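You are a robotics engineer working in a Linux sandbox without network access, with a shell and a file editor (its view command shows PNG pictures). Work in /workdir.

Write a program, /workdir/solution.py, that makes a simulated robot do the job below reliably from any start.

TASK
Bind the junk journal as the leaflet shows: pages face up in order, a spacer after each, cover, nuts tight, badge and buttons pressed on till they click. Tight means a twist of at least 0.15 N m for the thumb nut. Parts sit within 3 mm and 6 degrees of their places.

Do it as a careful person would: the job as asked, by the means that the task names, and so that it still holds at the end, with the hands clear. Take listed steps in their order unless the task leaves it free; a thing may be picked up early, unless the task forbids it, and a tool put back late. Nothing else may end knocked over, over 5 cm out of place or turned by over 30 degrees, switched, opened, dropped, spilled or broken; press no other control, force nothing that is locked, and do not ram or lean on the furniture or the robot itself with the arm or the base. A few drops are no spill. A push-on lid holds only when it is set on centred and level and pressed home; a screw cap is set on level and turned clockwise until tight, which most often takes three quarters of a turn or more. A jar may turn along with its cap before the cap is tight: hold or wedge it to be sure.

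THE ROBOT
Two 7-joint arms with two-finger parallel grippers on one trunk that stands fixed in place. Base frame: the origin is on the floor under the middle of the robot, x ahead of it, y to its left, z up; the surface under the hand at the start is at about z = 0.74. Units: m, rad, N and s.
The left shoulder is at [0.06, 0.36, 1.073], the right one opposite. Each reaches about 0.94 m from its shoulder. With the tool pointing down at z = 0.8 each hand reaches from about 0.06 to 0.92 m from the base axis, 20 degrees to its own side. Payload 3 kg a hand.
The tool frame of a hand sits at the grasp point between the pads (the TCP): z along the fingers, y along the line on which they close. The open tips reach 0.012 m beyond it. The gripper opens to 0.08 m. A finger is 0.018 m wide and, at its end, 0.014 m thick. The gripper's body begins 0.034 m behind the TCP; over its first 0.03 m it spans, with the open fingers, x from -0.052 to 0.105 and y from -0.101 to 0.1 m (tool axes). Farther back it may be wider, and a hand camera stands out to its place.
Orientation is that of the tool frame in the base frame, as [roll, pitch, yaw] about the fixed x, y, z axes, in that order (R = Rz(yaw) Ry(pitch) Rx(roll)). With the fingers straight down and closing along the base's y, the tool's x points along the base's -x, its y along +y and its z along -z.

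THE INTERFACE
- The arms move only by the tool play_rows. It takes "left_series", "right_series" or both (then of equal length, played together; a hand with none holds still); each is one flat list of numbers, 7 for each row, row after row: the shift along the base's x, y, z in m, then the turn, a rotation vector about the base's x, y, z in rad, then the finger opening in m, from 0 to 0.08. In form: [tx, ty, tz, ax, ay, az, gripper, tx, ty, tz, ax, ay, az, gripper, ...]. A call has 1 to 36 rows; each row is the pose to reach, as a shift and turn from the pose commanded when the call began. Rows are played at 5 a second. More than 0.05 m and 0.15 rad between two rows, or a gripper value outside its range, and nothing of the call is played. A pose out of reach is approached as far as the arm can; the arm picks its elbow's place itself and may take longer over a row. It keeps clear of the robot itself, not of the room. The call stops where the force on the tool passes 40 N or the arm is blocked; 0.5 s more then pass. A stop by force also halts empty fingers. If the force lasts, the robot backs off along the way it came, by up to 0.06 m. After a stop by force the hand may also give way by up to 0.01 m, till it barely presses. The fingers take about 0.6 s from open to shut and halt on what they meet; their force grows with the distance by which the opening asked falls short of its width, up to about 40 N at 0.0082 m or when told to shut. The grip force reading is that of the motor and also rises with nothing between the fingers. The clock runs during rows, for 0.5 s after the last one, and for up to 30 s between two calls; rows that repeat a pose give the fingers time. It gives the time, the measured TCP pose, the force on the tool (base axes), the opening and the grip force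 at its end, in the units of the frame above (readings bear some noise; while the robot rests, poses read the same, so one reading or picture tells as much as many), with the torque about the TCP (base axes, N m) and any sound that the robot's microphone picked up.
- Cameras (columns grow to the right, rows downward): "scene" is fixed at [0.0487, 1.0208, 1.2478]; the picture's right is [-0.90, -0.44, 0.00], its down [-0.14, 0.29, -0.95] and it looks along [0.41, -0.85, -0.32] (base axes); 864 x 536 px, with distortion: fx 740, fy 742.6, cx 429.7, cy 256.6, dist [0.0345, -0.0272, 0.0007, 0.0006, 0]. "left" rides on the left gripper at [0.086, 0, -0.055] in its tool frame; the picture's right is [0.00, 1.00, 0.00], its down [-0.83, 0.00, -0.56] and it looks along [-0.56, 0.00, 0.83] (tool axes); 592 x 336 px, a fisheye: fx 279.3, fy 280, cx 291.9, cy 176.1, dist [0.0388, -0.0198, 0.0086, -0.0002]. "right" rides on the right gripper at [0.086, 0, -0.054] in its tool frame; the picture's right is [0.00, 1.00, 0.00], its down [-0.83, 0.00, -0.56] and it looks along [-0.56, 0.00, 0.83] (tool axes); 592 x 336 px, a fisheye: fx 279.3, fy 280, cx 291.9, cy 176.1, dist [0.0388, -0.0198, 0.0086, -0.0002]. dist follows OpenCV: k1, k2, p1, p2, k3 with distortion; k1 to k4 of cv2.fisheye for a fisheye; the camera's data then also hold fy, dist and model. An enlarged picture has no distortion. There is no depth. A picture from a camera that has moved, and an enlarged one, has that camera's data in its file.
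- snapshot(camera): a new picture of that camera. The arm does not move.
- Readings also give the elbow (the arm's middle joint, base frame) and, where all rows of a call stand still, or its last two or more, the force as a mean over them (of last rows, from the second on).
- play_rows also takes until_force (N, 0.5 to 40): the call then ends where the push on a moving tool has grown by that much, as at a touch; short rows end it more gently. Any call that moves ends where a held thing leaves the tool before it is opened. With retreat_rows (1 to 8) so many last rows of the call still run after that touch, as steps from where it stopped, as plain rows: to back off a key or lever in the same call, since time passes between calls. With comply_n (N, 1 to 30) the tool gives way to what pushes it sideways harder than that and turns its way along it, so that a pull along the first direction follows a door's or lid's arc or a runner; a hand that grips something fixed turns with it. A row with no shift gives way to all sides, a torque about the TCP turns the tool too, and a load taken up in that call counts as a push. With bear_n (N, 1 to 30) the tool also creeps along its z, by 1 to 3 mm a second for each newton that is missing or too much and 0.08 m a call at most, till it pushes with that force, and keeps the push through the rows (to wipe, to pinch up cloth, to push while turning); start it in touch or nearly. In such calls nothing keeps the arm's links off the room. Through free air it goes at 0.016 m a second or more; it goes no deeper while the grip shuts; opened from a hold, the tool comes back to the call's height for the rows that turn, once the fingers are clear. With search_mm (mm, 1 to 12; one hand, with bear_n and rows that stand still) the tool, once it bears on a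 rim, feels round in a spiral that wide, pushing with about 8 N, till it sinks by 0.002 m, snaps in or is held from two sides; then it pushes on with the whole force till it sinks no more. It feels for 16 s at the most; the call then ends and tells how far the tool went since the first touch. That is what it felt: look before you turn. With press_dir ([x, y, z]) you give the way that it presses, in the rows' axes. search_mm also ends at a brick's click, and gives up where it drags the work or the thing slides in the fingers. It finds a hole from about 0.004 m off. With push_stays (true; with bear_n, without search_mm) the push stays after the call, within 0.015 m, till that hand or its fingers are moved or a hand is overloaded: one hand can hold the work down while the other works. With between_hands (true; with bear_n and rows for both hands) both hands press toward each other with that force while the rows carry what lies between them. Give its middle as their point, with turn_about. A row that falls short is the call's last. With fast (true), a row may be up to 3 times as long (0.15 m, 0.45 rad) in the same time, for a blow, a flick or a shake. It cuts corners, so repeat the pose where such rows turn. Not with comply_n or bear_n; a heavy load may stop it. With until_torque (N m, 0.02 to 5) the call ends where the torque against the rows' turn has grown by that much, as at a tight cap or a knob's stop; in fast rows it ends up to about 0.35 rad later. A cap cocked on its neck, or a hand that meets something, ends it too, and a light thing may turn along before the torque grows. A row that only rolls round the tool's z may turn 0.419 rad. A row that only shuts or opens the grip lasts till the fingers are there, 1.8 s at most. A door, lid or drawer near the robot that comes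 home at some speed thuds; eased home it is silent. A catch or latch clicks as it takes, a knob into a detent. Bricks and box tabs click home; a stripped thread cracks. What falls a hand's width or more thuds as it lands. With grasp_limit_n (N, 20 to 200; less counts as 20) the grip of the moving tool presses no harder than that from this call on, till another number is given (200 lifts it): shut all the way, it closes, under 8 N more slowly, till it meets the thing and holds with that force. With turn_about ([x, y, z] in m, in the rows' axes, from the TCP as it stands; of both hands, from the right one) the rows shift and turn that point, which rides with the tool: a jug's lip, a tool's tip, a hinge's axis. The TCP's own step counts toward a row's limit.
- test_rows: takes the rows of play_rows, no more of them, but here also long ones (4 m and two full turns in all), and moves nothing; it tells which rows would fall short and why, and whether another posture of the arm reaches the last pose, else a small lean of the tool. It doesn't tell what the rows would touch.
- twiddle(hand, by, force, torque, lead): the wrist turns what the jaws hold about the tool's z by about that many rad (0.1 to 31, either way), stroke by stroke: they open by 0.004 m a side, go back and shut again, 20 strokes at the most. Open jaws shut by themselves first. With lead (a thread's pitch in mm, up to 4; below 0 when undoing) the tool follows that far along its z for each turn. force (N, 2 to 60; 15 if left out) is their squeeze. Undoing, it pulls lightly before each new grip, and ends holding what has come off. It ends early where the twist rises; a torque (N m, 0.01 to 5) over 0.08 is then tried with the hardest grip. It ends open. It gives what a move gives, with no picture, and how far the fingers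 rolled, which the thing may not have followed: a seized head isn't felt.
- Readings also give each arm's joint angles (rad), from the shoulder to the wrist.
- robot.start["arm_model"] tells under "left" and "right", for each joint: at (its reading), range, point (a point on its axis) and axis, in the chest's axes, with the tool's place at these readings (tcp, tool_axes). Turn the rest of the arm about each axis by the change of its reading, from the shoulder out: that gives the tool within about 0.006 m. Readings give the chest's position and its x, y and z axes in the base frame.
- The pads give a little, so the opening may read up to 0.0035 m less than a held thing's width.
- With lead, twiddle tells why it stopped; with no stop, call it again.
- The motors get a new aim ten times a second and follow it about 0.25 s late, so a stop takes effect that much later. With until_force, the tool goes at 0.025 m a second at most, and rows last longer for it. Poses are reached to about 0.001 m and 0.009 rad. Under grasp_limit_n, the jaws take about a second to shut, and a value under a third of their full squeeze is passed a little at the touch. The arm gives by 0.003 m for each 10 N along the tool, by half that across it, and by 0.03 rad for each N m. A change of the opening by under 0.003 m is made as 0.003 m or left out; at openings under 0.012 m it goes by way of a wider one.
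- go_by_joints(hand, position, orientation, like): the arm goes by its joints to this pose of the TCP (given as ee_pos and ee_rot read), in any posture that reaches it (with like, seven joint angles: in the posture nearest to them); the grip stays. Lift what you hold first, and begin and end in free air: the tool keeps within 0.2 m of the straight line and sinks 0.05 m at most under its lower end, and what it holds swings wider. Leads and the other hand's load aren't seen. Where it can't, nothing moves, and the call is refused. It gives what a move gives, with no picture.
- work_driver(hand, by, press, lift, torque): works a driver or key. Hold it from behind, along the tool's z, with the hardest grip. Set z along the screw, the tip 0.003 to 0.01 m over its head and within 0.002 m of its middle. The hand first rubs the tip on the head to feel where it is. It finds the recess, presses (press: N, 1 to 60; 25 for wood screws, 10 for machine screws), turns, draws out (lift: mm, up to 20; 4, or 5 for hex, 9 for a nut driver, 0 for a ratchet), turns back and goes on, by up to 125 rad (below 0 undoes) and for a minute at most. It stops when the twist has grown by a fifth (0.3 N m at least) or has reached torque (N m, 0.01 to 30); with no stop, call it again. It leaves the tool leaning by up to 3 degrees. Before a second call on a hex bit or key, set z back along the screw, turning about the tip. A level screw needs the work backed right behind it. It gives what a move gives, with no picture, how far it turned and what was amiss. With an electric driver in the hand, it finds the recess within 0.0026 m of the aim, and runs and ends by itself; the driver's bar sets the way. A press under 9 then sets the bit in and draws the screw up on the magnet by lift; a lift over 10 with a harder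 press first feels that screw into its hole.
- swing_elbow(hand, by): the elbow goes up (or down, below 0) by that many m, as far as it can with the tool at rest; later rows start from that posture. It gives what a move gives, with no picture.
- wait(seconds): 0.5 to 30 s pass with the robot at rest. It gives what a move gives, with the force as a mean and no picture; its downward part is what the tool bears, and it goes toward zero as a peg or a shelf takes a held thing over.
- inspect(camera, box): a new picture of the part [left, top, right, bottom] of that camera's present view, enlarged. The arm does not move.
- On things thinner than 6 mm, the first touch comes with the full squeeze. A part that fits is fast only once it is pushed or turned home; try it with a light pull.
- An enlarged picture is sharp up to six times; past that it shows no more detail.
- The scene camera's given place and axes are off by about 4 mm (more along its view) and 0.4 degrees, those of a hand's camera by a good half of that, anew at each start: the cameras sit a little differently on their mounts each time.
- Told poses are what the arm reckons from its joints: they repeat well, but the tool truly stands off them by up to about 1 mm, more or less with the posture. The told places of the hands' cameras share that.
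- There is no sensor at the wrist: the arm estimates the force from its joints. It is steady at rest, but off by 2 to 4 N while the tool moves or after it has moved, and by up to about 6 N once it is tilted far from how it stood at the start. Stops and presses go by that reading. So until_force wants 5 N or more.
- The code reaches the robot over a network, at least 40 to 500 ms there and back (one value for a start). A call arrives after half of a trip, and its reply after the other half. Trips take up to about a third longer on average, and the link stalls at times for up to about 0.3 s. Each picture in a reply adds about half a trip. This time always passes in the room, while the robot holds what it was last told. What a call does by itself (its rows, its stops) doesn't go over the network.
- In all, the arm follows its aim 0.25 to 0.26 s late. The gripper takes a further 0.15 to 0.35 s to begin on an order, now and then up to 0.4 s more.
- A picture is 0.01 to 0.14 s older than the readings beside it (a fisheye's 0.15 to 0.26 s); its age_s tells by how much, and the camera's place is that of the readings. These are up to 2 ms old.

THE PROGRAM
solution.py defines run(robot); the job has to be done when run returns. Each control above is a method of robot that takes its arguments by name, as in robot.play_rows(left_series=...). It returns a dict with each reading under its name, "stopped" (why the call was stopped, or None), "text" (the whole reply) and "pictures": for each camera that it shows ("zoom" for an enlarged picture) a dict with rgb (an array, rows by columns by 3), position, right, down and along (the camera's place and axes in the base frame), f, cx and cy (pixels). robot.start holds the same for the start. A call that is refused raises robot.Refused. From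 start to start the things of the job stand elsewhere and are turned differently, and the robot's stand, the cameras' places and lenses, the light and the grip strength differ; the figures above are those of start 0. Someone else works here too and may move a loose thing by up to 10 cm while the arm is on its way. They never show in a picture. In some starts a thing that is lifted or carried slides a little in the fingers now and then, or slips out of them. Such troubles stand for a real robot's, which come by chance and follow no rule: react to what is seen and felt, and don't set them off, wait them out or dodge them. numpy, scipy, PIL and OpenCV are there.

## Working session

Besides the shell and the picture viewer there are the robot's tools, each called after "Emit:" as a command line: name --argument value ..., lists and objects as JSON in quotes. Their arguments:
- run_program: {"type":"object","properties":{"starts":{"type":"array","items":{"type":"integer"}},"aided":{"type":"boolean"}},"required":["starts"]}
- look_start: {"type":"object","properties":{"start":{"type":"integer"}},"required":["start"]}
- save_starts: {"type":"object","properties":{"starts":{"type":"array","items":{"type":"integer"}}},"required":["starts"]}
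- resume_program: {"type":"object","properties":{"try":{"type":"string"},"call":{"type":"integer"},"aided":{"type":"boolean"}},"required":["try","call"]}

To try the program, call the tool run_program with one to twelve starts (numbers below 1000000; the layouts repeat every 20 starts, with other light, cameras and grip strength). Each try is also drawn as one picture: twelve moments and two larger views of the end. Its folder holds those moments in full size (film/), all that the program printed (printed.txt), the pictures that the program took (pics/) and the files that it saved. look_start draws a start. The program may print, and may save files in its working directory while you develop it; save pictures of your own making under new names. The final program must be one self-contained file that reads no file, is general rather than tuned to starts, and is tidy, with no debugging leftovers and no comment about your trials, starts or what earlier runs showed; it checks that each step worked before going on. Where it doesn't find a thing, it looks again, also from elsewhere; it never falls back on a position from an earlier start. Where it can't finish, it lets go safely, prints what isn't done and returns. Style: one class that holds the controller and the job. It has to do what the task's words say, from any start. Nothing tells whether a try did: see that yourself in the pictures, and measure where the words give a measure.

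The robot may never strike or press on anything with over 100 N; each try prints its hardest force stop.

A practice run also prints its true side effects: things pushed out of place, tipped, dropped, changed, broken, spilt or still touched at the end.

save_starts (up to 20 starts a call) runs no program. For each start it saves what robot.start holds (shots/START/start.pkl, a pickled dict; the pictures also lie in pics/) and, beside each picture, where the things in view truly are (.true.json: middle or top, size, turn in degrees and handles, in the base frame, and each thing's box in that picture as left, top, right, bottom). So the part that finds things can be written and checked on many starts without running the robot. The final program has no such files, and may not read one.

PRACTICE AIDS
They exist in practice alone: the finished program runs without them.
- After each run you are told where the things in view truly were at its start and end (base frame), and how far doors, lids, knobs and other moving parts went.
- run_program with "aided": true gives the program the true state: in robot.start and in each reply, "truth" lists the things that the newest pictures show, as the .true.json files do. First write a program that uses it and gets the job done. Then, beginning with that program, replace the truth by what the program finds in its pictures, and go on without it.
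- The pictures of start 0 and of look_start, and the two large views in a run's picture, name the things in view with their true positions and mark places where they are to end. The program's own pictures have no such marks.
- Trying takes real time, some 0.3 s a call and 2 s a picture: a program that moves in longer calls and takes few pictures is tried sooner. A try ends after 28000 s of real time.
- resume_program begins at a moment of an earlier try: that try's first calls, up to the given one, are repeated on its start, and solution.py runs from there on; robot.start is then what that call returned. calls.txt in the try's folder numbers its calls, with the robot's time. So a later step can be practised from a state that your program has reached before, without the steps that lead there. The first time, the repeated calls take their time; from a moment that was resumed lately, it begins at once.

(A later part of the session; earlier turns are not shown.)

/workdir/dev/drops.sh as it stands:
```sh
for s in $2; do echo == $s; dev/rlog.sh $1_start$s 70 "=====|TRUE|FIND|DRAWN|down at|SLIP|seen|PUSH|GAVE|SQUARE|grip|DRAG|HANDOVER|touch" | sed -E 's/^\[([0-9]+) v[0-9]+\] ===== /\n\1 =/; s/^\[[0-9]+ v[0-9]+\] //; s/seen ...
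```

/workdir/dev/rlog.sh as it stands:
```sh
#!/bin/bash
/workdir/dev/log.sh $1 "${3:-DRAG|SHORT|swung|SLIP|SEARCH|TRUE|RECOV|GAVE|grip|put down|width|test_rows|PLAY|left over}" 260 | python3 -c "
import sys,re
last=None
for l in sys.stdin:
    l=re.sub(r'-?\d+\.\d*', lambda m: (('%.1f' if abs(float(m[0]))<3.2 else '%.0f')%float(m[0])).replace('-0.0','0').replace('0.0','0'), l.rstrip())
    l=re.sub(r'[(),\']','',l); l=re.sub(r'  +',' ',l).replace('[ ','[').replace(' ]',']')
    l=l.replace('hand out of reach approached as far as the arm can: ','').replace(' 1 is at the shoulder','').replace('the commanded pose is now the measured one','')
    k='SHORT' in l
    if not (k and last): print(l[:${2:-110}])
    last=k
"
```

```bash
cd /workdir; cat dev/span.sh; bash dev/span.sh 031_start762 60 300 200 "sighting|suspect" | head -90
```

```text
#!/bin/bash
# span.sh run from to [width] [exclude]
/workdir/dev/rlog.sh $1 ${4:-150} . | awk -F'[][ ]' "\$2>=$2 && \$2<=$3" | grep -vE "${5:-elbow}"
[66 v11] touch 0.4
[70 v11] elbow left 19 770 [0.4 0.8 0.2 1.0 0.1 1.7 0.6]
[70 v12] leaflet [139 3.0 0 0 0 0] 0.8
[70 v12] ===== blue
[73 v12] elbow left 17 716 [0.1 0.6 0.2 1.3 0.1 1.8 0.3]
[73 v13] grip [29 225 25 0 0 0.1] 56 True 0.4 52 [0]
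[78 v13] elbow left 15 536 [0.2 0.4 0.1 2.3 -0.1 0.5 0.5]
[78 v14] pinned blue 1.0 [0 -0.6 -0.2 0 0 0]
[83 v14] left over -0.8
[85 v14] width 55 26
[92 v14] SLIPPED [0.8 0.7 101 0 0 0] None
[97 v14] elbow left 22 626 [0.6 0.6 0.1 1.9 -0.1 0.7 0.8]
[97 v15] posts [-0.1 -0.2 0 0 0 0] 0.5
[97 v15] seen? blue [-0.2 -0.5 0 0 -0.1 -0.1] 0.3 0.2
[97 v15] ===== blue
[102 v15] elbow left 56 345 [0 -0.7 -0.2 2.9 -0.2 1.0 -0.1]
[106 v15] elbow right 22 710 [0.3 0.6 0.2 1.4 0.2 1.7 0.5]
[106 v16] SEARCH blue [1.0 -1.0 2.0] at [-0.2 -1.3 67] tilt 29 yaw -92
[118 v17] elbow right 30 613 [0.3 0.4 0.3 1.9 -0.2 1.1 -0.1]
[122 v18] elbow right 8 565 [0.4 0.3 0.2 2.1 0.3 0.8 1.1]
[122 v19] scrutinized blue [-16 4 53 0.2 0 -0.1] 10 [0.3 0.5 0.4] -32
[122 v19] TRUE at [-0.2 -1.3 67] tilt 29 yaw -92 REJECTED
[127 v19] elbow right 25 709 [0.3 0.6 0.2 1.4 0.1 1.7 0.5]
[134 v22] elbow right 36 633 [0.3 0.5 0.3 1.9 -0.2 1.1 -0.1]
[138 v23] elbow right 10 586 [0.3 0.3 0.2 2.1 0.3 0.8 1.1]
[138 v24] scrutinized blue [-1.8 4 55 0.6 0 -0.1] 35 [0.4 0.4 0.5] -4
[138 v24] TRUE at [-0.2 -1.3 67] tilt 29 yaw -92 REJECTED
[144 v24] elbow right 26 710 [0.3 0.6 0.3 1.4 0.1 1.7 0.5]
[148 v25] elbow right 39 636 [0.3 0.5 0.3 1.9 -0.2 1.1 -0.1]
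[152 v26] elbow right 13 587 [0.3 0.4 0.2 2.1 0.3 0.8 1.1]
[152 v27] scrutinized blue [18 8 -1.7 1.2 -0.1 0] 71 [0.3 0.4 0.5] -57
[152 v27] TRUE at [-0.2 -1.3 67] tilt 29 yaw -92 REJECTED
[167 v27] elbow right 28 709 [0.2 0.6 0.3 1.4 0.1 1.7 0.5]
[171 v28] elbow right 43 732 [0.5 0.8 0.3 1.4 -0.3 1.3 0.1]
[175 v29] elbow right 21 674 [0.5 0.6 0.2 1.7 0.2 0.9 1.3]
[175 v30] scrutinized blue [28 136 14 0 0 0] 0.2 [0.5 0.8 0.7] 92
[175 v30] TRUE at [-0.2 -1.3 67] tilt 29 yaw -92 err [28 137 -52] 0
[182 v30] elbow right 62 365 [-0.1 -0.7 -0.3 2.8 -0.2 1.0 -0.3]
[186 v30] elbow left 8 720 [0.3 0.6 0.1 1.3 0.2 1.8 0.4]
[186 v31] SEARCH blue [27 138 -2.0] at [-0.9 0.4 66] tilt 29 yaw -92
[199 v32] elbow left 7 587 [0.4 0.4 0 2.1 0.4 0.8 0.9]
[203 v33] elbow left 15 630 [0.4 0.5 0.1 1.9 -0.1 1.1 -0.2]
[203 v34] scrutinized blue [28 137 14 0 0 0] 1.2 [0.9 0.8 0.8] 137
[203 v34] TRUE at [-0.9 0.4 66] tilt 29 yaw -92 err [29 136 -50] 0
[203 v34] grip [28 137 25 0 0 0] 56 True 1.0 52 [0]
[209 v34] elbow left 21 684 [0.6 0.5 0.2 1.6 0.3 1.6 0.7]
[212 v35] elbow left 1.9 572 [0.5 0.5 0 2.1 0 0.5 0.5]
[220 v35] left over 0.4
[222 v35] width 55 26
[223 v35] RECOVERED blue
[226 v35] elbow left 2.6 625 [0.7 0.6 0 1.9 0 0.7 0.7]
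[226 v36] held [-0.1 -0.6 -11 0.8 -0.3 -0.1] 0.9 0.8
[232 v37] held [-0.1 -0.6 -11 0.8 -0.5 -0.2] 0.9 0.8
[237 v38] held [-0.1 -0.6 -11 0.8 -0.5 -0.2] 0.9 0.8
[242 v38] down at 21 20
[247 v38] elbow left 2.0 625 [0.7 0.6 0 1.9 0 0.7 0.7]
[247 v39] posts [0.3 -0.3 0 0 0 0] 0.8
[247 v39] seen? blue [-0.3 -0.1 0 0 0 -0.1] 0.8 0.6
[249 v39] elbow left 3 626 [0.7 0.6 0 1.9 0 0.7 0.7]
[253 v39] SQUARE UP -0.3
[264 v39] elbow left 2.9 626 [0.7 0.6 0 1.9 0 0.7 0.7]
[264 v40] posts [0 -0.2 0 0 0 0] 0.9
[264 v40] seen? blue [-0.2 -0.1 0.1 0 0 -0.1] 0.8 0.6
[272 v40] touch 0.5
[273 v40] ===== spacer
[276 v40] elbow left 0.3 540 [0.4 0 0 2.1 0.2 1.6 0.3]
[276 v40] TRUE blue 7 -71 5 93 167
[276 v41] grip [-125 325 27 0 0 0] 14 True 6 33 [0]
[280 v41] elbow left 1.4 360 [0.3 0.1 0 2.9 0 0.2 0.2]
[280 v42] pinned spacer 1.0 [-0.1 0.1 -0.2 0 0 0]
[288 v42] left over -0.2
[290 v42] width 13 26
[296 v42] SLIPPED [-0.3 19 103 0 0 0] None
```

```bash
cd /workdir; sed -n 1,400p src/1_head.py
```

```text
"""Binds the junk journal: pages and spacers, cover, thumb nuts, badge and buttons.

Lengths are in mm, angles in rad; a pose is a 4 x 4 matrix. A part's frame lies in the middle of
its underside, with x toward its top end (the cut corners of a page, the crown of the mask).
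"""
import collections
import contextlib
import itertools

import cv2
import numpy as np
from scipy.spatial.transform import Rotation

PAGE_ORDER = ("blue", "red", "yellow", "green", "purple")
# The range of hue (degrees), of saturation and of brightness (0 to 1) of each part's upper face.
COLOURS = {"blue": (165, 260, 0.15, 1, 0, 1), "red": (-15, 19, 0.5, 1, 0, 1), "yellow": (32, 62, 0.5, 1, 0.4, 1),
           "green": (68, 160, 0.25, 1, 0, 1), "purple": (265, 343, 0.2, 1, 0, 1), "cover": (0, 360, 0, 0.35, 0, 0.55),
           "spacer": (5, 40, 0.15, 0.8, 0, 1), "badge": (25, 60, 0.4, 1, 0, 1), "nut": (0, 360, 0, 1, 0, 1),
           "button": (0, 360, 0, 0.5, 0.3, 1), "back": (20, 45, 0.3, 0.7, 0.25, 1)}
TWIST = 0.3                       # N m on a nut: twice what counts as tight, as the arm feels it only roughly,
TWIST_PER_GRIP = 0.008            # but no more than this for each N of grip, or the pads slip
TABLE_GUESS = 740.0
TIP = 12.0                        # the fingertips, beyond the tool's frame
SAFE = 96.0                       # height over the table at which the empty hand clears the posts
LOW = 40.0                        # height at which a carried part clears the racks
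FOLDED = 305.0                    # how near the wrist may come to the shoulder
ROOM = 570.0                      # how far to the side of the jig the gripper may go
NEAR_EDGE = -215.0                # how far from the jig toward the robot a part may be slid
NEARBY = 150                      # how far round a part the table is checked for things in the way
BLOCK_TOP, BACK_TOP, POST_TOP, POST_RADIUS = 19.3, 20.0, 76.0, 2.5
SPINE = 19.0
POSTS = ((42.0, SPINE), (-42.0, SPINE))
BADGE_STUD = (0.0, -9.0)
BUTTON_STUDS = ((47.0, -11.0), (-47.0, -11.0))
# The length and width of the raised piece that each page has where the cover has the badge's stud.
ORNAMENTS = {"blue": (29, 29), "red": (42, 26), "yellow": (52, 26), "green": (29, 29), "purple": (42, 26), "cover": (5.7, 5.7)}
SHOULDER = {"left": np.array([60.0, 360.0, 1073.0]), "right": np.array([60.0, -360.0, 1073.0])}
SIDE = {"left": 1.0, "right": -1.0}
OTHER = {"left": "right", "right": "left"}
SIDEWAYS = (0.0, 0.3, 0.0, 2.4, 1.5, 1.5, -1.2)     # the joints of an arm whose hand points at the other
DOWN = np.diag([-1.0, 1.0, -1.0, 1.0])
# The undersides of the gripper's body, its rear box, its camera and its wrist: x from, x to, half width, z.
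GRIPPER = ((-22, 22, 94, -34), (-24, 24, 102, -42), (-54, -24, 45, -44), (74, 111, 15, -50), (-50, 50, 100, -105),
           (-55, 55, 55, -160))
BODY = np.array([(x, y, z) for low, high, half, z in GRIPPER
                 for x in np.linspace(low, high, 8) for y in np.linspace(-half, half, half // 3 + 1)])
FINGER = np.array([(x, y * (14.5 + 0.25 * up), TIP - up) for x in (-9, -3, 3, 9) for y in (0, 0.5, 1) for up in range(0, 46, 5)])


# ---------------------------------------------------------------- poses

def pose(x=0.0, y=0.0, z=0.0, yaw=0.0, pitch=0.0):
    (cos_y, cos_p), (sin_y, sin_p) = np.cos([yaw, pitch]), np.sin([yaw, pitch])
    return np.array([[cos_y * cos_p, -sin_y, cos_y * sin_p, x], [sin_y * cos_p, cos_y, sin_y * sin_p, y], [-sin_p, 0, cos_p, z], [0, 0, 0, 1]])


def nudge(six):
    """The pose of a shift and a rotation vector."""
    matrix = np.eye(4)
    matrix[:3, :3] = cv2.Rodrigues(np.array(six[3:], float))[0]
    matrix[:3, 3] = six[:3]
    return matrix


def six_of(matrix):
    return np.r_[matrix[:3, 3], Rotation.from_matrix(matrix[:3, :3]).as_rotvec()]


def inv(matrix):
    return np.linalg.inv(matrix)


def apply(matrix, points):
    return np.asarray(points, float) @ matrix[:3, :3].T + matrix[:3, 3]


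def yaw_of(matrix):
    return np.arctan2(matrix[1, 0], matrix[0, 0])


def lean_of(matrix):
    return np.arccos(np.clip(abs(matrix[2, 2]), 0.0, 1.0))


def levelled(matrix):
    return pose(*matrix[:3, 3], yaw_of(matrix))


def by_tips(book):
    """The level pose of the book that has the tips of the posts at the same place."""
    return levelled(book @ pose(y=SPINE, z=POST_TOP)) @ pose(y=-SPINE, z=-POST_TOP)


def at_height(matrix, z):
    return pose(z=z - matrix[2, 3]) @ matrix


def wrap(angle, middle=0.0, period=2 * np.pi):
    return (angle - middle + period / 2) % period - period / 2 + middle


def apart(first, second):
    """The level distance between two poses."""
    return np.linalg.norm(first[:2, 3] - second[:2, 3])


def heading(hand, tool):
    """The tool's yaw, unwrapped to the range through which that wrist turns."""
    return wrap(yaw_of(tool @ DOWN), -1.4 * SIDE[hand])


def wrist_of(hand, tool):
    """The way from the shoulder to the wrist."""
    return tool[:3, 3] - 207 * tool[:3, 2] - SHOULDER[hand]


def in_reach(hand, tool):
    wrist = wrist_of(hand, tool)
    roll = SIDE[hand] * (heading(hand, tool) - np.arctan2(wrist[1], wrist[0]))
    return FOLDED < np.linalg.norm(wrist) < 795 and -3.3 < roll < 1.75


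def unfolded(hand, tool):
    """The pose, pushed away from the shoulder if the arm would fold up there."""
    wrist = wrist_of(hand, tool)
    least = np.sqrt(max(FOLDED ** 2 - wrist[2] ** 2, 0))
    return pose(*wrist[:2] * max(0, least / np.linalg.norm(wrist[:2]) - 1)) @ tool


OVERLOOK = pose(z=POST_TOP + 18) @ DOWN     # the tool, in the jig's frame, when its camera checks the book


# ---------------------------------------------------------------- shapes
# Edges are rows of twelve numbers: a point, the edge's direction there, and two normals, of which
# one has to be turned to the camera for the edge to show.

def rim(corners, z, step, face=1, wall=False):
    """Edge samples round an anticlockwise polygon: a face that is turned up (1) or down (-1), and may have a wall."""
    corners = np.array(corners, float)
    rows = []
    for a, b in zip(corners, np.roll(corners, -1, axis=0)):
        length = np.linalg.norm(b - a)
        along = (b - a) / length
        count = max(1, round(length / step))
        for i in range(count):
            other = (along[1], -along[0], 0) if wall and len(rows) % 2 else (0, 0, face)
            rows.append((*(a + (b - a) * (i + 0.5) / count), z, *along, 0, 0, 0, face, *other))
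    return np.array(rows)


def box(x, y, half_x, half_y):
    return [(x - half_x, y - half_y), (x + half_x, y - half_y), (x + half_x, y + half_y), (x - half_x, y + half_y)]


def circle(x, y, radius, count):
    turn = np.arange(count) * 2 * np.pi / count
    return np.c_[x + radius * np.cos(turn), y + radius * np.sin(turn)]


def ring(x, y, radius, z, count, face=1, wall=False):
    return rim(circle(x, y, radius / np.cos(np.pi / count), count), z, np.inf, face, wall)


def slab(corners, height, step, holes=(), count=20):
    return np.vstack([edges for z, face in ((height, 1), (0.0, -1))
                      for edges in [rim(corners, z, step, face, wall=True)] + [ring(x, y, 2.92, z, count, face) for x, y in holes]])


def sight_axes(eye, middle):
    """The direction from a point to eye, the level one across it, and the one that looks up."""
    sight = (eye - middle) / np.linalg.norm(eye - middle)
    across = np.cross([0, 0, 1], sight + 1e-6)
    across /= np.linalg.norm(across)
    return sight, across, np.cross(sight, across)


def flanks(eye, top, radius, length):
    """The two sides of an upright cylinder, as seen from eye, unless that is nearly along it."""
    sight, across, up = sight_axes(eye, np.array(top))
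    return [(*(top + side * radius * across - [0, 0, drop]), 0, 0, 1, *sight, *sight)
            for drop in np.arange(0.5, length, 1 / max(up[2], 0.1)) for side in (-1, 1) if up[2] > 0.3]


def post_edges(eye):
    """The outline of the two round-tipped posts, as seen from eye."""
    rows = []
    for x, y in POSTS:
        ball = np.array([x, y, POST_TOP - POST_RADIUS])
        sight, across, up = sight_axes(eye, ball)
        rows += flanks(eye, ball, POST_RADIUS, 10)
        for turn in np.linspace(0.2, np.pi - 0.2, 8):
            out = np.cos(turn) * across + np.sin(turn) * up
            rows.append((*(ball + POST_RADIUS * out), *np.cross(sight, out), *sight, *sight))
    return rows


def nut_edges(eye):
    return flanks(eye, [0, 0, 11.5], 11.1, 8)


def button_edges(eye):
    """A button's sides, its upper rim where the dome doesn't hide it, and the dome where that stands out."""
    middle, axes = np.array([0, 0, 5.0]), np.array([7.7, 7.7, 4.0])
    sight, across, up = sight_axes(eye, middle)
    points, ray = (BUTTON_RIM[:, :3] - middle) / axes, sight / axes / np.linalg.norm(sight / axes)
    hidden = (points @ ray < 0) & (np.linalg.norm(np.cross(points, ray), axis=1) < 1) & (sight[2] > 0)
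    rows = list(BUTTON_RIM[~hidden]) + flanks(eye, middle, 8.5, 5)
    for turn in np.linspace(0.1, np.pi - 0.1, 20):
        out = np.cos(turn) * across + np.sin(turn) * up
        point = axes ** 2 * out / np.linalg.norm(axes * out)
        if point @ out > 8.5 * np.linalg.norm(out[:2]):
            rows.append((*(middle + point), *np.cross(sight, out), *sight, *sight))
    return rows


BUTTON_RIM = ring(0, 0, 8.5, 5.0, 48, wall=True)
SHEET = [(-68, -28), (59, -28), (68, -19), (68, 19), (59, 28), (-68, 28)]
STRIP = box(0, 0, 53, 7)
PLATE = box(0, 0, 90, 50)
HALF_MASK = [(22.4, 2.2), (21.5, 3.8), (20.2, 5.4), (18.6, 6.8), (16.6, 8.1), (14.8, 8.9), (12.7, 9.8), (8.9, 10.7), (4.2, 11.3),
             (0.6, 11.3), (0.7, 13.3), (0.2, 14.3), (-1.3, 15.1), (-3.4, 15.5), (-5.8, 15.4), (-7.3, 14.8), (-8.7, 14.1), (-9.9, 13.1),
             (-10.6, 11.9), (-10.9, 10.1), (-13.5, 9.3), (-15.9, 8.2), (-17.6, 7.2), (-19.4, 5.8), (-21.5, 3.3), (-22.4, 1.9)]
MASK = [(23.2, 0)] + HALF_MASK + [(-23.2, 0)] + [(x, -y) for x, y in HALF_MASK[::-1]]
BLOCKS = [(x, y, 7.95, 4.2) for x in (-56, 50) for y in (-32.7, 32.7)] + [(x, 0, 4.65, 13.9) for x in (-73.2, 73.2)]

# outline, top: the upper face; edges: all sharp edges; rounded: gives the outline of round features;
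# waist: the height at which it is gripped; bite: how far the fingertips reach beyond that;
# least, sure: the score that counts as a sighting, and the evidence from three sides that counts as proof;
# grain, turns: the steps of a search in place and in yaw.
SHAPES = {
    "jig": dict(outline=PLATE, top=5.0, rounded=post_edges, edges=np.vstack(
        [rim(PLATE, 5.0, 7)] + [rim(box(*block), BLOCK_TOP, 4) for block in BLOCKS] + [ring(0, y, 3.5, 6.4, 10) for y in (-41, 41)])),
    "posts": dict(outline=box(0, 19, 46, 4), top=POST_TOP, rounded=post_edges, edges=np.zeros((0, 12))),
    "foot": dict(top=0.0, edges=rim([(0, -60), (0, 60)], 0.0, 6)),
    "page": dict(outline=SHEET, top=2.5, waist=1.25, bite=2.25, least=0.58, sure=60, grain=2.0, turns=range(0, 360, 3),
                 edges=slab(SHEET, 2.5, 3, POSTS)),
    "cover": dict(outline=SHEET, top=4.0, waist=2.0, bite=3.0, least=0.64, sure=60, grain=2.0, turns=range(0, 360, 3), edges=np.vstack(
        [slab(SHEET, 4.0, 3, POSTS, 12), rim(box(0, 10, 65, 0.65), 4.0, 8), rim(box(*BADGE_STUD, 2.85, 2.85), 7.6, 2)]
        + [ring(x, y, 1.2, 8.9, 6) for x, y in BUTTON_STUDS])),
    "spacer": dict(outline=STRIP, top=6.0, waist=3.0, bite=2.0, least=0.52, sure=40, grain=1.5, turns=range(-90, 90, 3),
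                   edges=slab(STRIP, 6.0, 2.5, [(x, 0) for x, _ in POSTS], 24)),
    "nut": dict(outline=circle(0, 0, 11.2, 24), top=12.0, waist=7.5, bite=2.0, least=0.64, sure=65, grain=1.0, turns=[0], rounded=nut_edges,
                edges=np.vstack([ring(0, 0, 10.7, 12.0, 48, wall=True), ring(0, 0, 3.36, 12.0, 32), ring(0, 0, 10.9, 3.0, 56, -1, wall=True),
                                 ring(0, 0, 6.2, 0.0, 36, -1), ring(0, 0, 3.3, 0.0, 24, -1)])),
    "button": dict(outline=circle(0, 0, 8.5, 24), top=5.0, waist=2.5, bite=1.5, least=0.62, sure=20, grain=0.8, turns=[0], rounded=button_edges,
                   edges=np.vstack([ring(0, 0, 8.45, 0.1, 64, -1, wall=True), ring(0, 0, 2.75, 0.0, 24, -1)])),
    "badge": dict(outline=MASK, top=8.0, waist=4.0, bite=2.0, least=0.48, sure=35, grain=1.2, turns=range(0, 360, 5),
                  edges=np.vstack([slab(MASK, 8.0, 1.5), rim(box(0, 0, 3.45, 3.45), 0.0, 1.0, -1)])),
}


def kind_of(name):
    return "page" if name in PAGE_ORDER + ("back",) else name


def is_round(kind):
    return kind in ("nut", "button")


def is_long(kind):
    return kind in ("page", "cover", "spacer")


def edges_of(kind, eye):
    """The edges of a shape that are turned to eye (in its frame)."""
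    shape = SHAPES[kind]
    edges = np.vstack([shape["edges"], np.reshape(shape["rounded"](eye), (-1, 12))]) if "rounded" in shape else shape["edges"]
    sight = eye - edges[:, :3]
    facing = np.maximum((sight * edges[:, 6:9]).sum(axis=1), (sight * edges[:, 9:]).sum(axis=1))
    return edges[facing > 0.1 * np.linalg.norm(sight, axis=1)]


def middle_of(kind, where):
    return apply(where, [0, 0, SHAPES[kind]["top"] / 2])


def posed(kind, middle, rotation):
    return pose(*middle) @ rotation @ pose(z=-SHAPES[kind]["top"] / 2)


def attitudes(kind, yaws, tilts):
    """A part turned by each of yaws and tipped by each of tilts (degrees): a long one about its length, others any way."""
    sides = circle(0, 0, 1, 2 if is_long(kind) else 12 if is_round(kind) else 8)
    return [pose(yaw=yaw) @ nudge([0, 0, 0, *(np.radians(tilt) * side), 0])
            for tilt in tilts for side in sides[:None if tilt % 180 else 1] for yaw in np.radians(yaws)]


def points_of(kind, where):
    return apply(where, slab(SHAPES[kind]["outline"], SHAPES[kind]["top"], 8)[:, :3])


def settled(kind, where, table):
    """A pose that was found in any attitude, made level and set on the table where it nearly is so."""
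    if kind == "spacer" and where[2, 2] < 0:
        where = where @ nudge([0, 0, SHAPES[kind]["top"], np.pi, 0, 0])
    if where[2, 2] < np.cos(0.03 if is_long(kind) else 0.22):
        return where
    return levelled(at_height(where, table) if where[2, 3] < table + 2.5 else where)


def to_book(x, y):
    """How far a point of the jig's frame lies beside the book."""
    return np.maximum(abs(x) - 68, abs(y) - 28)


def off_posts(kind, where):
    """How far the holes of a page, spacer or cover lie beside the posts, at a pose in the jig's frame."""
    holes = [(x * np.sign(where[0, 0]), 0, 0) if kind == "spacer" else (x, y, 0) for x, y in POSTS]
    return np.linalg.norm(apply(where, holes)[:, :2] - POSTS, axis=1).max()


def slack_of(kind, shift=3.0, height=3.0, lean=0.05):
    """How far a fit may shift, lift, lean and turn a kind of part."""
    return shift, shift, height, lean, lean, 1e-4 if is_round(kind) else 0.05


# ---------------------------------------------------------------- grips

# The tool's pose, that of the part once the pads are on it, its width there, and whether it can be fitted so.
Grip = collections.namedtuple("Grip", "tool part width ready")


def fingers_at(opening):
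    return np.vstack([(FINGER + [0, opening / 2, 0]) * [1, side, 1] for side in (-1, 1)])


def before(tool, way):
    """The pose from which the tool comes down to a grip, with its fingers on both sides of the part."""
    back = np.array([0, 0, 1]) - tool[2, 1] * tool[:3, 1]
    return pose(*way * back / back[2]) @ tool


def jaws_of(name):
    """The places for the pads on a part: the pose between them, the width, the bite, whether it can be fitted so, a price."""
    kind = kind_of(name)
    shape = SHAPES[kind]
    shifts = (0, -35, 35, -56, 56) if kind == "spacer" else (0, -10, 10, -50, 50) if is_long(kind) else (0,)
    for turn, shift in itertools.product(np.radians(range(0, 360, 180 if is_long(kind) else 10)), shifts):
        across = np.array(shape["outline"]) @ (-np.sin(turn), np.cos(turn))
        ready = abs(shift) < 12 and (turn == 0 or kind == "spacer" or is_round(kind))
        jaws = pose(yaw=turn) @ pose(shift, (across.max() + across.min()) / 2, shape["waist"])
        yield jaws, np.ptp(across), shape["bite"], ready, 0.12 * abs(shift)
        if is_long(kind) and (kind == "spacer" or abs(shift) > 12):
            for half_turn in (0, np.pi):
                by_faces = jaws @ nudge([0, across.max() - 4, 0, -np.pi / 2, 0, 0]) @ pose(yaw=half_turn)
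                yield by_faces, shape["top"], 3.0, False, 2 + 0.05 * abs(shift)
    if name in ORNAMENTS:
        for quarter in range(4):
            jaws = pose(*BADGE_STUD, shape["top"] + 3, quarter * np.pi / 2)
            yield jaws, ORNAMENTS[name][1 - quarter % 2], 2.0, False, 1 + 2 * (quarter % 2)


def grips_on(name, where, table):
    """The grips on a part as it lies, with their prices. The pads may swing a narrow, slanting part into line."""
    kind = kind_of(name)
    for jaws, width, bite, ready, price in jaws_of(name):
        frame = where @ jaws
        if where[2, 2] < 0 and jaws[2, 3] > SHAPES[kind]["top"]:
            continue
        if where[2, 2] < -0.3 and not is_long(kind):
            bite = 0.0      # the other hand needs the other half
        upright = np.arctan2(frame[2, 0], frame[2, 2])
        ready = ready and (is_long(kind) or where[2, 3] < table + 1 and where[2, 2] > 0.999)
        if abs(upright) > 0.6:
            frame, ready = frame @ pose(pitch=upright), False
        slant, most = np.arcsin(np.clip(frame[2, 1], -1, 1)), np.arcsin(min(0.7, 12 / width))
        for swing in [0.0] + [np.clip(slant, -most, most)] * int(abs(slant) > 0.12):
            swung = frame @ nudge([0, 0, 0, -swing, 0, 0])
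            for pitch in (0.0, -0.35, 0.35, 0.6) + (-0.5, 0.85) * int(where[2, 2] < 0.8):
                # The lower corner of a pitched finger reaches past the middle of the contact.
                corner = swung @ pose(np.sign(pitch) * max(0, 9 - 11.5 * abs(pitch)), 0, -bite - 3 * abs(pitch), 0, pitch)
                tool = corner @ pose(-9 * np.sign(pitch), 0, TIP - width / 2 * abs(np.sin(swing)) * 0.5) @ DOWN
                tool[2, 3] += max(0, table - 1 - apply(tool, fingers_at(width))[:, 2].min())
                if lean_of(swung) < 0.7:
                    grip = Grip(tool, swung @ inv(frame) @ where, width, ready and not pitch and not swing)
                    yield grip, price + 8 * abs(pitch) * max(where[2, 2], 0) + 8 * abs(swing) + 6 * abs(slant - swing)


def is_backward(held):
    """Whether a part that is held so turns its face away from the gripper."""
    return held[2, 2] > 0.65


def unloading(kind, held, width, most=1.35):
    """How to set down a part that is held so, as nearly face up as the table lets the gripper lean.

    Gives the tool's pose in the frame of the place, and the tilt that is left.
    """
    face = (DOWN @ held)[:3, 2]
    tilt = np.arccos(np.clip(face[2], -1, 1))
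    axis = np.array([face[1], 1e-6 - face[0], 0])
    axis /= np.linalg.norm(axis)
    square = pose(yaw=-yaw_of(nudge([0, 0, 0, *(tilt * axis)]) @ DOWN @ held))
    bodies = points_of(kind, held), fingers_at(width), BODY
    for lean in np.linspace(min(tilt, most), 0, 28):
        tool = square @ nudge([0, 0, 0, *(lean * axis)]) @ DOWN
        lows = [(points @ tool[2, :3]).min() + margin for points, margin in zip(bodies, (0, 3, -7))]
        if lows[0] - min(lows) < 6:
            break
    return pose(*-middle_of(kind, tool @ held)[:2], -min(lows)) @ tool, tilt - lean
```

```bash
cd /workdir; sed -n 400,713p src/1_head.py
```

```text
    return pose(*-middle_of(kind, tool @ held)[:2], -min(lows)) @ tool, tilt - lean


# ---------------------------------------------------------------- pictures

def told_camera(picture):
    camera = pose(*np.multiply(picture["position"], 1000))
    camera[:3, :3] = Rotation.from_matrix(np.c_[picture["right"], picture["down"], picture["along"]]).as_matrix()
    return camera


def project(view, points):
    """Pixels of points given in the camera's frame."""
    x, y, z = np.moveaxis(points, -1, 0)
    if view["dist"] is None:
        scale = 1 / np.maximum(z, 1.0)
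    else:
        radius = np.maximum(np.hypot(x, y), 1e-9)
        angle = np.arctan2(radius, z)
        scale = angle * np.polyval([*view["dist"][::-1], 1.0], angle ** 2) / radius
    return np.stack([view["cx"] + view["fx"] * x * scale, view["cy"] + view["fy"] * y * scale], axis=-1)


def sample(image, pixels):
    pixels = pixels.astype(np.float32)
    return cv2.remap(image, pixels[..., 0], pixels[..., 1], cv2.INTER_LINEAR, borderMode=cv2.BORDER_REPLICATE)


def in_sight(view, points):
    """Which points of the base frame lie in the picture and are not hidden by the gripper."""
    seen = apply(inv(view["camera"]), points)
    pixels = project(view, seen)
    height, width = view["image"].shape[:2]
    clear = (seen[..., 2] > 10) & ((pixels > 3) & (pixels < [width - 4, height - 4])).all(axis=-1)
    to_tool = inv(view["tool"])
    eye = apply(to_tool, view["camera"][:3, 3])
    rays = apply(to_tool, points) - eye + 1e-9
    half = view["opening"] / 2
    for side in (-1, 1):
        for corners in (((-10, half - 0.3, -6), (10, half + 15.5, 13)), ((-12, half + 7, -38), (12, half + 26, -5)),
                        ((-24, -1, -90), (24, 104, -35))):
            steps = [(np.multiply(corner, (1, side, 1)) - eye) / rays for corner in corners]
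            enter, leave = np.minimum(*steps).max(axis=-1), np.maximum(*steps).min(axis=-1)
            clear &= (enter > leave) | (enter > 0.99) | (leave < 0)
    return clear


def plan_view(view, plane, half, grain):
    """The picture as drawn on a square of a pose's x-y plane: the colours, and where they are seen."""
    steps = grain * np.arange(-round(half / grain), round(half / grain) + 1)
    points = apply(plane, np.stack(np.meshgrid(steps, steps, [0.0], indexing="ij"), axis=-1)[:, :, 0])
    spread = grain * view["fx"] / np.linalg.norm(plane[:3, 3] - view["camera"][:3, 3])
    image = cv2.GaussianBlur(view["image"], (0, 0), 0.35 * spread) if spread > 1.5 else view["image"]
    seen = cv2.resize(in_sight(view, points[::3, ::3]).astype(np.uint8), points.shape[:2], interpolation=cv2.INTER_NEAREST)
    return sample(image, project(view, apply(inv(view["camera"]), points))), seen > 0


def edge_maps(colours, seen):
    """How clear an edge runs through each cell of a plan view, for each of twelve directions."""
    logs = cv2.GaussianBlur(np.log(colours + 15), (0, 0), 0.7)
    by_x, by_y = np.gradient(logs, axis=(0, 1))
    xx, xy, yy = (np.einsum("ijk,ijk->ij", a, b) for a, b in ((by_x, by_x), (by_x, by_y), (by_y, by_y)))
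    slopes = [np.sqrt(abs(xx * cos ** 2 + 2 * xy * cos * sin + yy * sin ** 2)) for cos, sin in circle(0, 0, 1, 24)[:12].tolist()]
    clear = [np.maximum(slopes[index - 6] - slopes[index], 0) for index in range(12)]
    return [np.where(seen, value / (value + 0.05), np.float32(0.25)) for value in clear]


def stencil(kind, where, eye, walls):
    """A shape's edges, cast from eye onto the x-y plane: their places, and which of twelve directions they have."""
    edges = edges_of(kind, apply(inv(where), eye))
    edges = edges[walls | ((edges[:, 8] > 0) & (abs(edges[:, 5]) < 0.9))]
    ends = apply(where, [edges[:, :3], edges[:, :3] + 0.1 * edges[:, 3:6]])
    start, end = eye[:2] + (ends[..., :2] - eye[:2]) * eye[2] / (eye[2] - ends[..., 2:])
    return start, np.round(np.arctan2(*(end - start).T[::-1]) * 12 / np.pi).astype(int) % 12


def matches(view, kind, guesses, span, grain, walls=False):
    """Yields, best first, how well and at which pose a shape's edges show, within span of one of the guesses."""
    plane, half = pose(*apply(guesses[0], [0, 0, SHAPES[kind]["top"]])), round(span / grain)
    eye = view["camera"][:3, 3] - plane[:3, 3]
    stencils = [stencil(kind, pose(*-plane[:3, 3]) @ guess, eye, walls) for guess in guesses]
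    maps = edge_maps(*plan_view(view, plane, max(abs(places).max() for places, _ in stencils) + span + 2 * grain, grain))
    peaks = []
    for guess, (places, directions) in zip(guesses, stencils):
        scores = np.zeros((2 * half + 1, 2 * half + 1), np.float32)
        corners = np.round(places / grain).astype(int) + len(maps[0]) // 2 - half
        for (i, j), direction in zip(corners.tolist(), directions):
            scores += maps[direction][i:i + len(scores), j:j + len(scores)]
        cells = np.argwhere(scores == cv2.dilate(scores, np.ones((5, 5), np.uint8)))
        cells = cells[np.argsort(-scores[tuple(cells.T)])[:12]]
        peaks += [(float(scores[i, j]) / len(places), i - half, j - half, guess) for i, j in cells]
    for score, i, j, guess in sorted(peaks, key=lambda peak: -peak[0]):
        step = grain * (1 - (guess[2, 3] - guesses[0][2, 3]) / eye[2])
        yield score, pose(step * i, step * j) @ guess


def distinct(found, count, gap, lever=0.0):
    """The first matches that differ by more than gap; a turn counts as the way it makes at the end of lever."""
    kept = []
    for score, where in itertools.islice(found, 400):
        if all(np.hypot(apart(where, other), lever * np.linalg.norm((where - other)[:3, :2])) > gap for _, other in kept):
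            kept.append((score, where))
            if len(kept) == count:
                break
    return kept


def turned(where, degrees):
    return [where @ pose(yaw=yaw) for yaw in np.radians(degrees)]


def along_sight(view, kind, where, z):
    """The pose at height z that looks the same from the camera, but for its size."""
    eye, top = view["camera"][:3, 3], apply(where, [0, 0, SHAPES[kind]["top"]])
    return pose(*(eye - top) * (z - where[2, 3]) / (eye[2] - top[2])) @ where


def trace(view, kind, where, reach):
    """Looks across each edge that should show, as far as reach, for the edge in the picture.

    Gives the model's points, the pixels found, the directions looked along, the pixels to a mm,
    and the edges' contrast (zero where there is none).
    """
    edges = edges_of(kind, apply(inv(where), view["camera"][:3, 3]))
    edges = edges[in_sight(view, apply(where, edges[:, :3]))]
    if len(edges) < 12:
        return None
    to_camera = inv(view["camera"]) @ where
    points = apply(to_camera, edges[:, :3])
    pixels = project(view, points)
    along = project(view, apply(to_camera, edges[:, :3] + 0.1 * edges[:, 3:6])) - pixels
    along /= np.linalg.norm(along, axis=1, keepdims=True)
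    across = along[:, ::-1] * [-1, 1]
    scale = view["fx"] / np.linalg.norm(points, axis=1)
    width = np.maximum(reach * scale, 1.0)[:, None]
    count = int(4 * width.max()) + 6
    offsets = 0.5 * np.arange(-count, count + 1)
    line = pixels[:, None] + offsets[:, None] * across[:, None]
    stride = np.clip(0.15 * scale, 0.7, 2.0)[:, None, None] * along[:, None]
    profile = sum(sample(view["image"], line + i * stride) for i in range(-2, 3)) / 5
    slope = np.linalg.norm(profile[:, 4:] - profile[:, :-4], axis=2)
    contrast = (slope / (profile[:, 2:-2].mean(axis=2) + 40))[:, 1:-1]
    before, middle, after, offsets = slope[:, :-2], slope[:, 1:-1], slope[:, 2:], offsets[3:-3]
    merit = (middle >= before) * (middle > after) * (contrast > 0.035) * contrast / (contrast + 0.15)
    merit = merit * np.exp(-0.5 * (offsets / width) ** 2) * (abs(offsets) < 2 * width + 1)
    peak = np.arange(len(edges)), merit.argmax(axis=1)
    bend = np.minimum(before[peak] - 2 * middle[peak] + after[peak], -1e-6)
    found = offsets[peak[1]] + np.clip(0.25 * (before[peak] - after[peak]) / bend, -0.5, 0.5)
    return edges[:, :3], pixels + found[:, None] * across, across, scale, contrast[peak] * (merit[peak] > 0)


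def solve(misfit, start, slack, tolerance):
    """Robust least squares; slack is how far each unknown is expected to stray from zero."""
    values, slack = np.array(start, float), np.array(slack, float)
    for _ in range(4):
        errors, weights = misfit(values)
        slopes = np.array([(misfit(values + step)[0] - errors) / 1e-3 for step in np.diag(1e-3 * slack)]).T
        weights = weights / (1 + (errors / tolerance) ** 2) / tolerance ** 2
        normal = slopes.T @ (weights[:, None] * slopes) + np.eye(len(values))
        values -= slack * np.linalg.solve(normal, slopes.T @ (weights * errors) + values / slack)
    return values


def edge_errors(view, where, traced):
    """The distances in mm between traced edges and those of the model, and their weights."""
    points, found, across, scale, contrast = traced
    pixels = project(view, apply(inv(view["camera"]) @ where, points))
    return ((pixels - found) * across).sum(axis=1) / scale, contrast / (contrast + 0.1)


def fit(views, kind, guess, slack, reach=1.5):
    """Lays a shape's edges on those in the pictures; gives its pose and the share of edges found there."""
    values = np.zeros(6)
    for width in np.geomspace(reach, 0.25, 6):
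        traces = [(view, trace(view, kind, guess @ nudge(values), width)) for view in views]
        traces = [(view, traced) for view, traced in traces if traced]
        if not traces:
            return guess, 0.0

        def misfit(trial):
            where = guess @ nudge(trial)
            return np.hstack([edge_errors(view, where, traced) for view, traced in traces])

        values = solve(misfit, values, slack, 0.5 * width)
    where = guess @ nudge(values)
    return where, share_of(views, kind, where)


def agreement(view, kind, where):
    """For each edge that should show, how clearly it does: 0 to 1."""
    traced = trace(view, kind, where, 0.25)
    if traced is None:
        return np.zeros(1)
    errors, weights = edge_errors(view, where, traced)
    return weights * (abs(errors) < np.maximum(0.45 if kind == "nut" else 0.27, 0.9 / traced[3]))


def share_of(views, kind, where):
    return np.median([np.mean(agreement(view, kind, where) > 0) for view in views])


def clearness(view, kind, where):
    return agreement(view, kind, where).mean()


def evidence(views, kind, where):
    """Grows with every edge that shows, and falls with every one that should and doesn't."""
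    return sum((agreement(view, kind, where) - 0.33).sum() for view in views)


def locate(view, kind, guesses, span, slack):
    """The clearest of the fits that begin at the best matches near the guesses."""
    starts = distinct(matches(view, kind, guesses, span, 0.5, walls=True), 6, 1.5, 20)
    fits = [fit([view], kind, start, slack, reach=1.0) for _, start in starts]
    return max(fits, key=lambda found: clearness(view, kind, found[0]))


def has_colour(view, name, where):
    """Whether the upper face of what lies there has the colour of that part."""
    shape = SHAPES[kind_of(name)]
    points = apply(where, [(part * x, part * y, shape["top"]) for part in (0.6, 0.7, 0.85)
                           for x, y in rim(shape["outline"], 0, 4)[:, :2]])
    seen = in_sight(view, points)
    if seen.mean() < 0.3:
        return False
    colours = sample(view["image"], project(view, apply(inv(view["camera"]), points[seen]))[None])
    hue, saturation, brightness = cv2.cvtColor(np.median(colours, axis=1)[None] / 255, cv2.COLOR_RGB2HSV)[0, 0]
    lows, highs = np.reshape(COLOURS[name], (3, 2)).T
    values = np.array([lows[0] + (hue - lows[0]) % 360, saturation, min(brightness, 1)])
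    glares = name == "badge" and brightness > 0.9
    return glares or bool(((lows <= values) & (values <= highs)).all())


def may_be(view, name, where):
    return has_colour(view, name, where) or (kind_of(name) in ("page", "cover") and has_colour(view, "back", where))


def sightings(view, kind, middle, span):
    """The scores and poses, best first, of what has the outline of a kind of part, within span of a point on the table."""
    shape = SHAPES[kind]
    rough = [found for z in ((3.0, 14.0) if is_long(kind) else (0.0,)) for found in distinct(matches(
        view, kind, turned(pose(z=z) @ pose(*middle), shape["turns"]), span, shape["grain"]), 12, 10)]
    fine = {"badge": range(0, 360, 3), "spacer": range(-3, 4), "nut": [0], "button": [0]}.get(kind, [*range(-3, 4), *range(177, 184)])
    found = []
    for score, where in distinct(sorted(rough, key=lambda item: -item[0]), 24, 10):
        if score > 0.42:
            guesses = [guess for z in ((0, 5, 9.5, 14) if is_long(kind) else (0,))
                       for guess in turned(along_sight(view, kind, where, middle[2] + z), fine)]
            found.append(next(matches(view, kind, guesses, 4, 0.6)))
    return sorted([item for item in found if item[0] > shape["least"]], key=lambda item: -item[0])


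def suspects(view, name, middle, span):
    """The poses, best first, of what may be that part in any attitude, within span of a point on the table."""
    kind = kind_of(name)
    found = []
    for tilts in {"spacer": ([0], [90]), "badge": ([0], [40, 75])}.get(
            kind, ([0, 25], [40, 52], [65, 78]) if is_long(kind) else ([0, 180], [30, 60, 90, 120, 150])):
        rotations = attitudes(kind, [0] if is_round(kind) else range(0, 180, 3) if is_long(kind) else range(0, 360, 8), tilts)
        for z in (6, 22, 45, 68) if is_long(kind) else (8, 62):
            guesses = [posed(kind, middle + [0, 0, z], rotation) for rotation in rotations]
            rough = matches(view, kind, guesses, span, max(SHAPES[kind]["grain"], 1.0), walls=kind not in ("page", "cover"))
            found += [where for _, where in distinct(rough, 10, 8) if may_be(view, name, where)]
    fits = [fit([view], kind, where, slack_of(kind, 4, 10, 0.15), reach=2.0)[0] for where in found]
    return sorted([(evidence([view], kind, where), where) for where in fits], key=lambda item: -item[0])


def examine(view, kind, rough, table):
    """The fits, best first, of a part in any attitude and at any height on the sight line to a rough pose."""
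    yaws = [0] if is_round(kind) else np.degrees(yaw_of(rough)) + np.add.outer((0, 180), (0, -1.5, 1.5) if is_long(kind) else (0, -6, 6)).ravel()
    rotations = attitudes(kind, yaws, range(0, 181, 12 if is_long(kind) else 15 if is_round(kind) else 22))
    eye, middle = view["camera"][:3, 3], middle_of(kind, rough)
    middles = [eye + (middle - eye) * (eye[2] - table - z) / (eye[2] - middle[2]) for z in (5, 15, 30, 48, 68)]
    guesses = [posed(kind, point, rotation) for point in middles for rotation in rotations]
    starts = distinct(matches(view, kind, guesses, 7, 0.9 if is_long(kind) else 0.5, walls=True), 16, 4, 15)
    fits = [fit([view], kind, start, slack_of(kind, 4, 10, 0.15), reach=2.5 if is_long(kind) else 1.2)[0] for _, start in starts]
    return sorted(fits, key=lambda where: -evidence([view], kind, where))


def triangulate(views, kind, poses):
    """The poses that fit all the pictures, starting from poses that fit the first."""
    for where in poses:
        guesses = [along_sight(views[0], kind, where, where[2, 3] + rise) for rise in sorted(range(-16, 17, 2), key=abs)]
        _, start = next(matches(views[1], kind, guesses, 1.2, 0.6, walls=True))
        yield fit(views, kind, start, slack_of(kind, 3, 3, 0.15), reach=1.5)[0]


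def clutter_map(view, plane, half):
    """How clear an edge lies at each mm of a square of the plane: the borders of things show, soft shadows don't."""
    return np.clip(4 * np.max(edge_maps(*plan_view(view, plane, half, 1.0)), axis=0) - 2, 0, 1)


def footprint(points):
    """The cells of a map of the surroundings that lie within the hull of some points."""
    hull = cv2.convexHull(np.round(points[:, 1::-1] + NEARBY).astype(np.int32))
    return cv2.fillConvexPoly(np.zeros((2 * NEARBY + 1,) * 2, np.uint8), hull, 1)


def surroundings(view, kind, where):
    """The plane on which a part rests, and the clutter on it, but for the part itself."""
    plane = pose(*middle_of(kind, where)[:2], points_of(kind, where)[:, 2].min())
    eye, points = apply(inv(plane), view["camera"][:3, 3]), points_of(kind, inv(plane) @ where)
    own = footprint(np.vstack([points, eye + (points - eye) * eye[2] / (eye[2] - points[:, 2:])]))
    clutter = clutter_map(view, plane, NEARBY) * (cv2.distanceTransform(1 - own, cv2.DIST_L2, 3) > 3.5)
    return plane, cv2.GaussianBlur(clutter, (0, 0), 2.0)


class Slipped(Exception):
    """The part has left the fingers."""


class Unfinished(Exception):
    """A step could not be done."""
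```

```bash
cd /workdir; cat dev/ed.py dev/build.sh; cat dev/hooks.py | head -120; cp -r src old/src_031
```

```text
def sub(f, a, b, n=1):
    s=open(f).read(); assert s.count(a)>=1, (f,a); open(f,'w').write(s.replace(a,b) if n==0 else s.replace(a,b,n))
def between(f, a, b, new):
    s=open(f).read(); i=s.index(a); j=s.index(b,i); open(f,'w').write(s[:i]+new+s[j:])
H,C,J='/workdir/src/1_head.py','/workdir/src/2_ctrl.py','/workdir/src/3_job.py'
#!/bin/bash
# build.sh [test tail]: development build; with no argument, the job with hooks
cd /workdir; cat src/*.py dev/hooks.py $1 > solution.py; python3 -m py_compile solution.py

# ======== development hooks
import pickle as _pk, time as _time
np.set_printoptions(precision=2, suppress=True, linewidth=200)
_LOG = open('log.txt', 'w'); _VIEWS = []
def _note(self, *a):
    print('[%.0f v%d]' % (self.reading['t'], len(_VIEWS) - 1), *[round(float(x), 2) if isinstance(x, (float, np.floating)) else x for x in a], file=_LOG, flush=True)
Binder.note = _note
def p6(T): return np.r_[T[:3, 3], np.degrees(Rotation.from_matrix(T[:3, :3]).as_euler('xyz'))]
_vo = Binder.view_of
def _view_of(self, picture):
    v = _vo(self, picture); hand = self.hand
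    if picture is not self.lenses[hand]:
        v['n'] = len(_VIEWS); _VIEWS.append(1)
        _pk.dump({**{k: x for k, x in v.items() if k != 'image'}, 'jpg': cv2.imencode('.webp', picture['rgb'], [cv2.IMWRITE_WEBP_QUALITY, 98])[1], 'hand': hand, 'table': self.table, 'jig': self.jig, 'fitted': list(self.fitted)}, open('v%03d.pkl' % v['n'], 'wb'))
    return v
Binder.view_of = _view_of
_fit = fit; _FITS = open('fits.pkl', 'wb')
def fit(views, kind, guess, slack, *a, **k):
    w, s = _fit(views, kind, guess, slack, *a, **k)
    _pk.dump(([v['n'] for v in views], kind, guess, slack, w, s), _FITS); _FITS.flush()
    return w, s
_play = Binder.play
def _play2(self, tools, **o):
    hand = self.hand
    try: return _play(self, tools, **o)
    finally:
        r = self.reading; stop = r['stopped']
        if 'out of reach' in r['text']: self.note('  SHORT', [l for l in r['text'].split('\n') if 'out of reach' in l][0][:200], p6(self.tool() @ DOWN))
        if (stop and 'changed by as much' not in stop) or r.get('heard'): self.note('  PLAY', hand, o, p6(inv(self.jig if self.jig is not None else np.eye(4)) @ self.tool() @ DOWN), 'F', r[hand + '_ft_force'], 'w', self.width(), str(stop)[:200], r.get('heard'))
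Binder.play = _play2
```

```bash
cd /workdir; bash dev/drops.sh 031 "765" 330 | head -60
```

```text
== 765
touch 0 | touch 0 | 
71 =blue | g56T0 | SLIP | seen 0 | 
101 =spacer | TB 0 2 24 -90 0 | g14T14 | SLIP | seen 0 | 
131 =red | g56T1 | SLIP | seen 0 | 
186 =red | T [-2 -2 53] tilt 52 y -85 | g42F16 | T [-154 -126 4] tilt 0 y -44 | g56T0 | d29 | seen 0 | 
296 =spacer | g14T2 | d36 | touch -0 | 
353 =yellow | g56T1 | SLIP | seen 0 | 
382 =yellow | T [8 67 4] tilt 180 y 90 | DRAG [70 -0 0] [33 66 21 0 0 1] | T [64 67 4] tilt 180 y 91 | g56F33 | HANDOVER right [-50 8 0 -1 0 0] 55 | touch 0 [-0 -0 -0] None | SLIP | 
528 =yellow | T [-171 -139 4] tilt 0 y -91 | g56T0 | d38 | seen 0 | 
591 =spacer | g14T0 | g14F28 | SLIP | 
639 =spacer | T [-124 189 8] tilt 0 y -90 | g14T2 | T [-124 276 17] tilt 0 y -90 | g14T5 | SLIP | seen 0 | 
706 =spacer | T [0 72 2] tilt 0 y -99 | g14F25 | T [-150 -150 2] tilt 0 y -112 | g14T0 | d44 | touch -0 | 
817 =green | g56T2 | SLIP | seen 0 | 
852 =spacer | T [-125 126 17] tilt 0 y -90 | g14T4 | d54 | touch -0 | 
905 =purple | g56T0 | SLIP | 
984 =purple | T [19 -109 14] tilt 21 y -88 | g42F14 | SLIP | 
1022 =purple | T [-149 -139 4] tilt 0 y -90 | g56T0 | SLIP | seen 0 | 
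1068 =spacer | T [-124 189 8] tilt 0 y -90 | g14T2 | T [-124 189 8] tilt 0 y -90 | g14F29 | T [-150 -120 2] tilt 0 y -90 | g14T0 | SLIP | seen 0 | 
1192 =spacer | T [0 9 63] tilt 136 y 90 REJ | T [0 9 63] tilt 136 y 90 | g14F58 | DRAG [-70 0 0] [-23 8 76 0 0 0] | TB 4 4 26 -88 2 | T [-98 -1 35] tilt 143 y 100 REJ | T [-98 -1 35] tilt 143 y 100 REJ | T [-98 -1 35] tilt 143 y 100 REJ | T [-98 -1 35] tilt 143 y 100 REJ | T [4 23 28] tilt 2 y -88 REJ | T [-98 -1 35] tilt 143 y 
```

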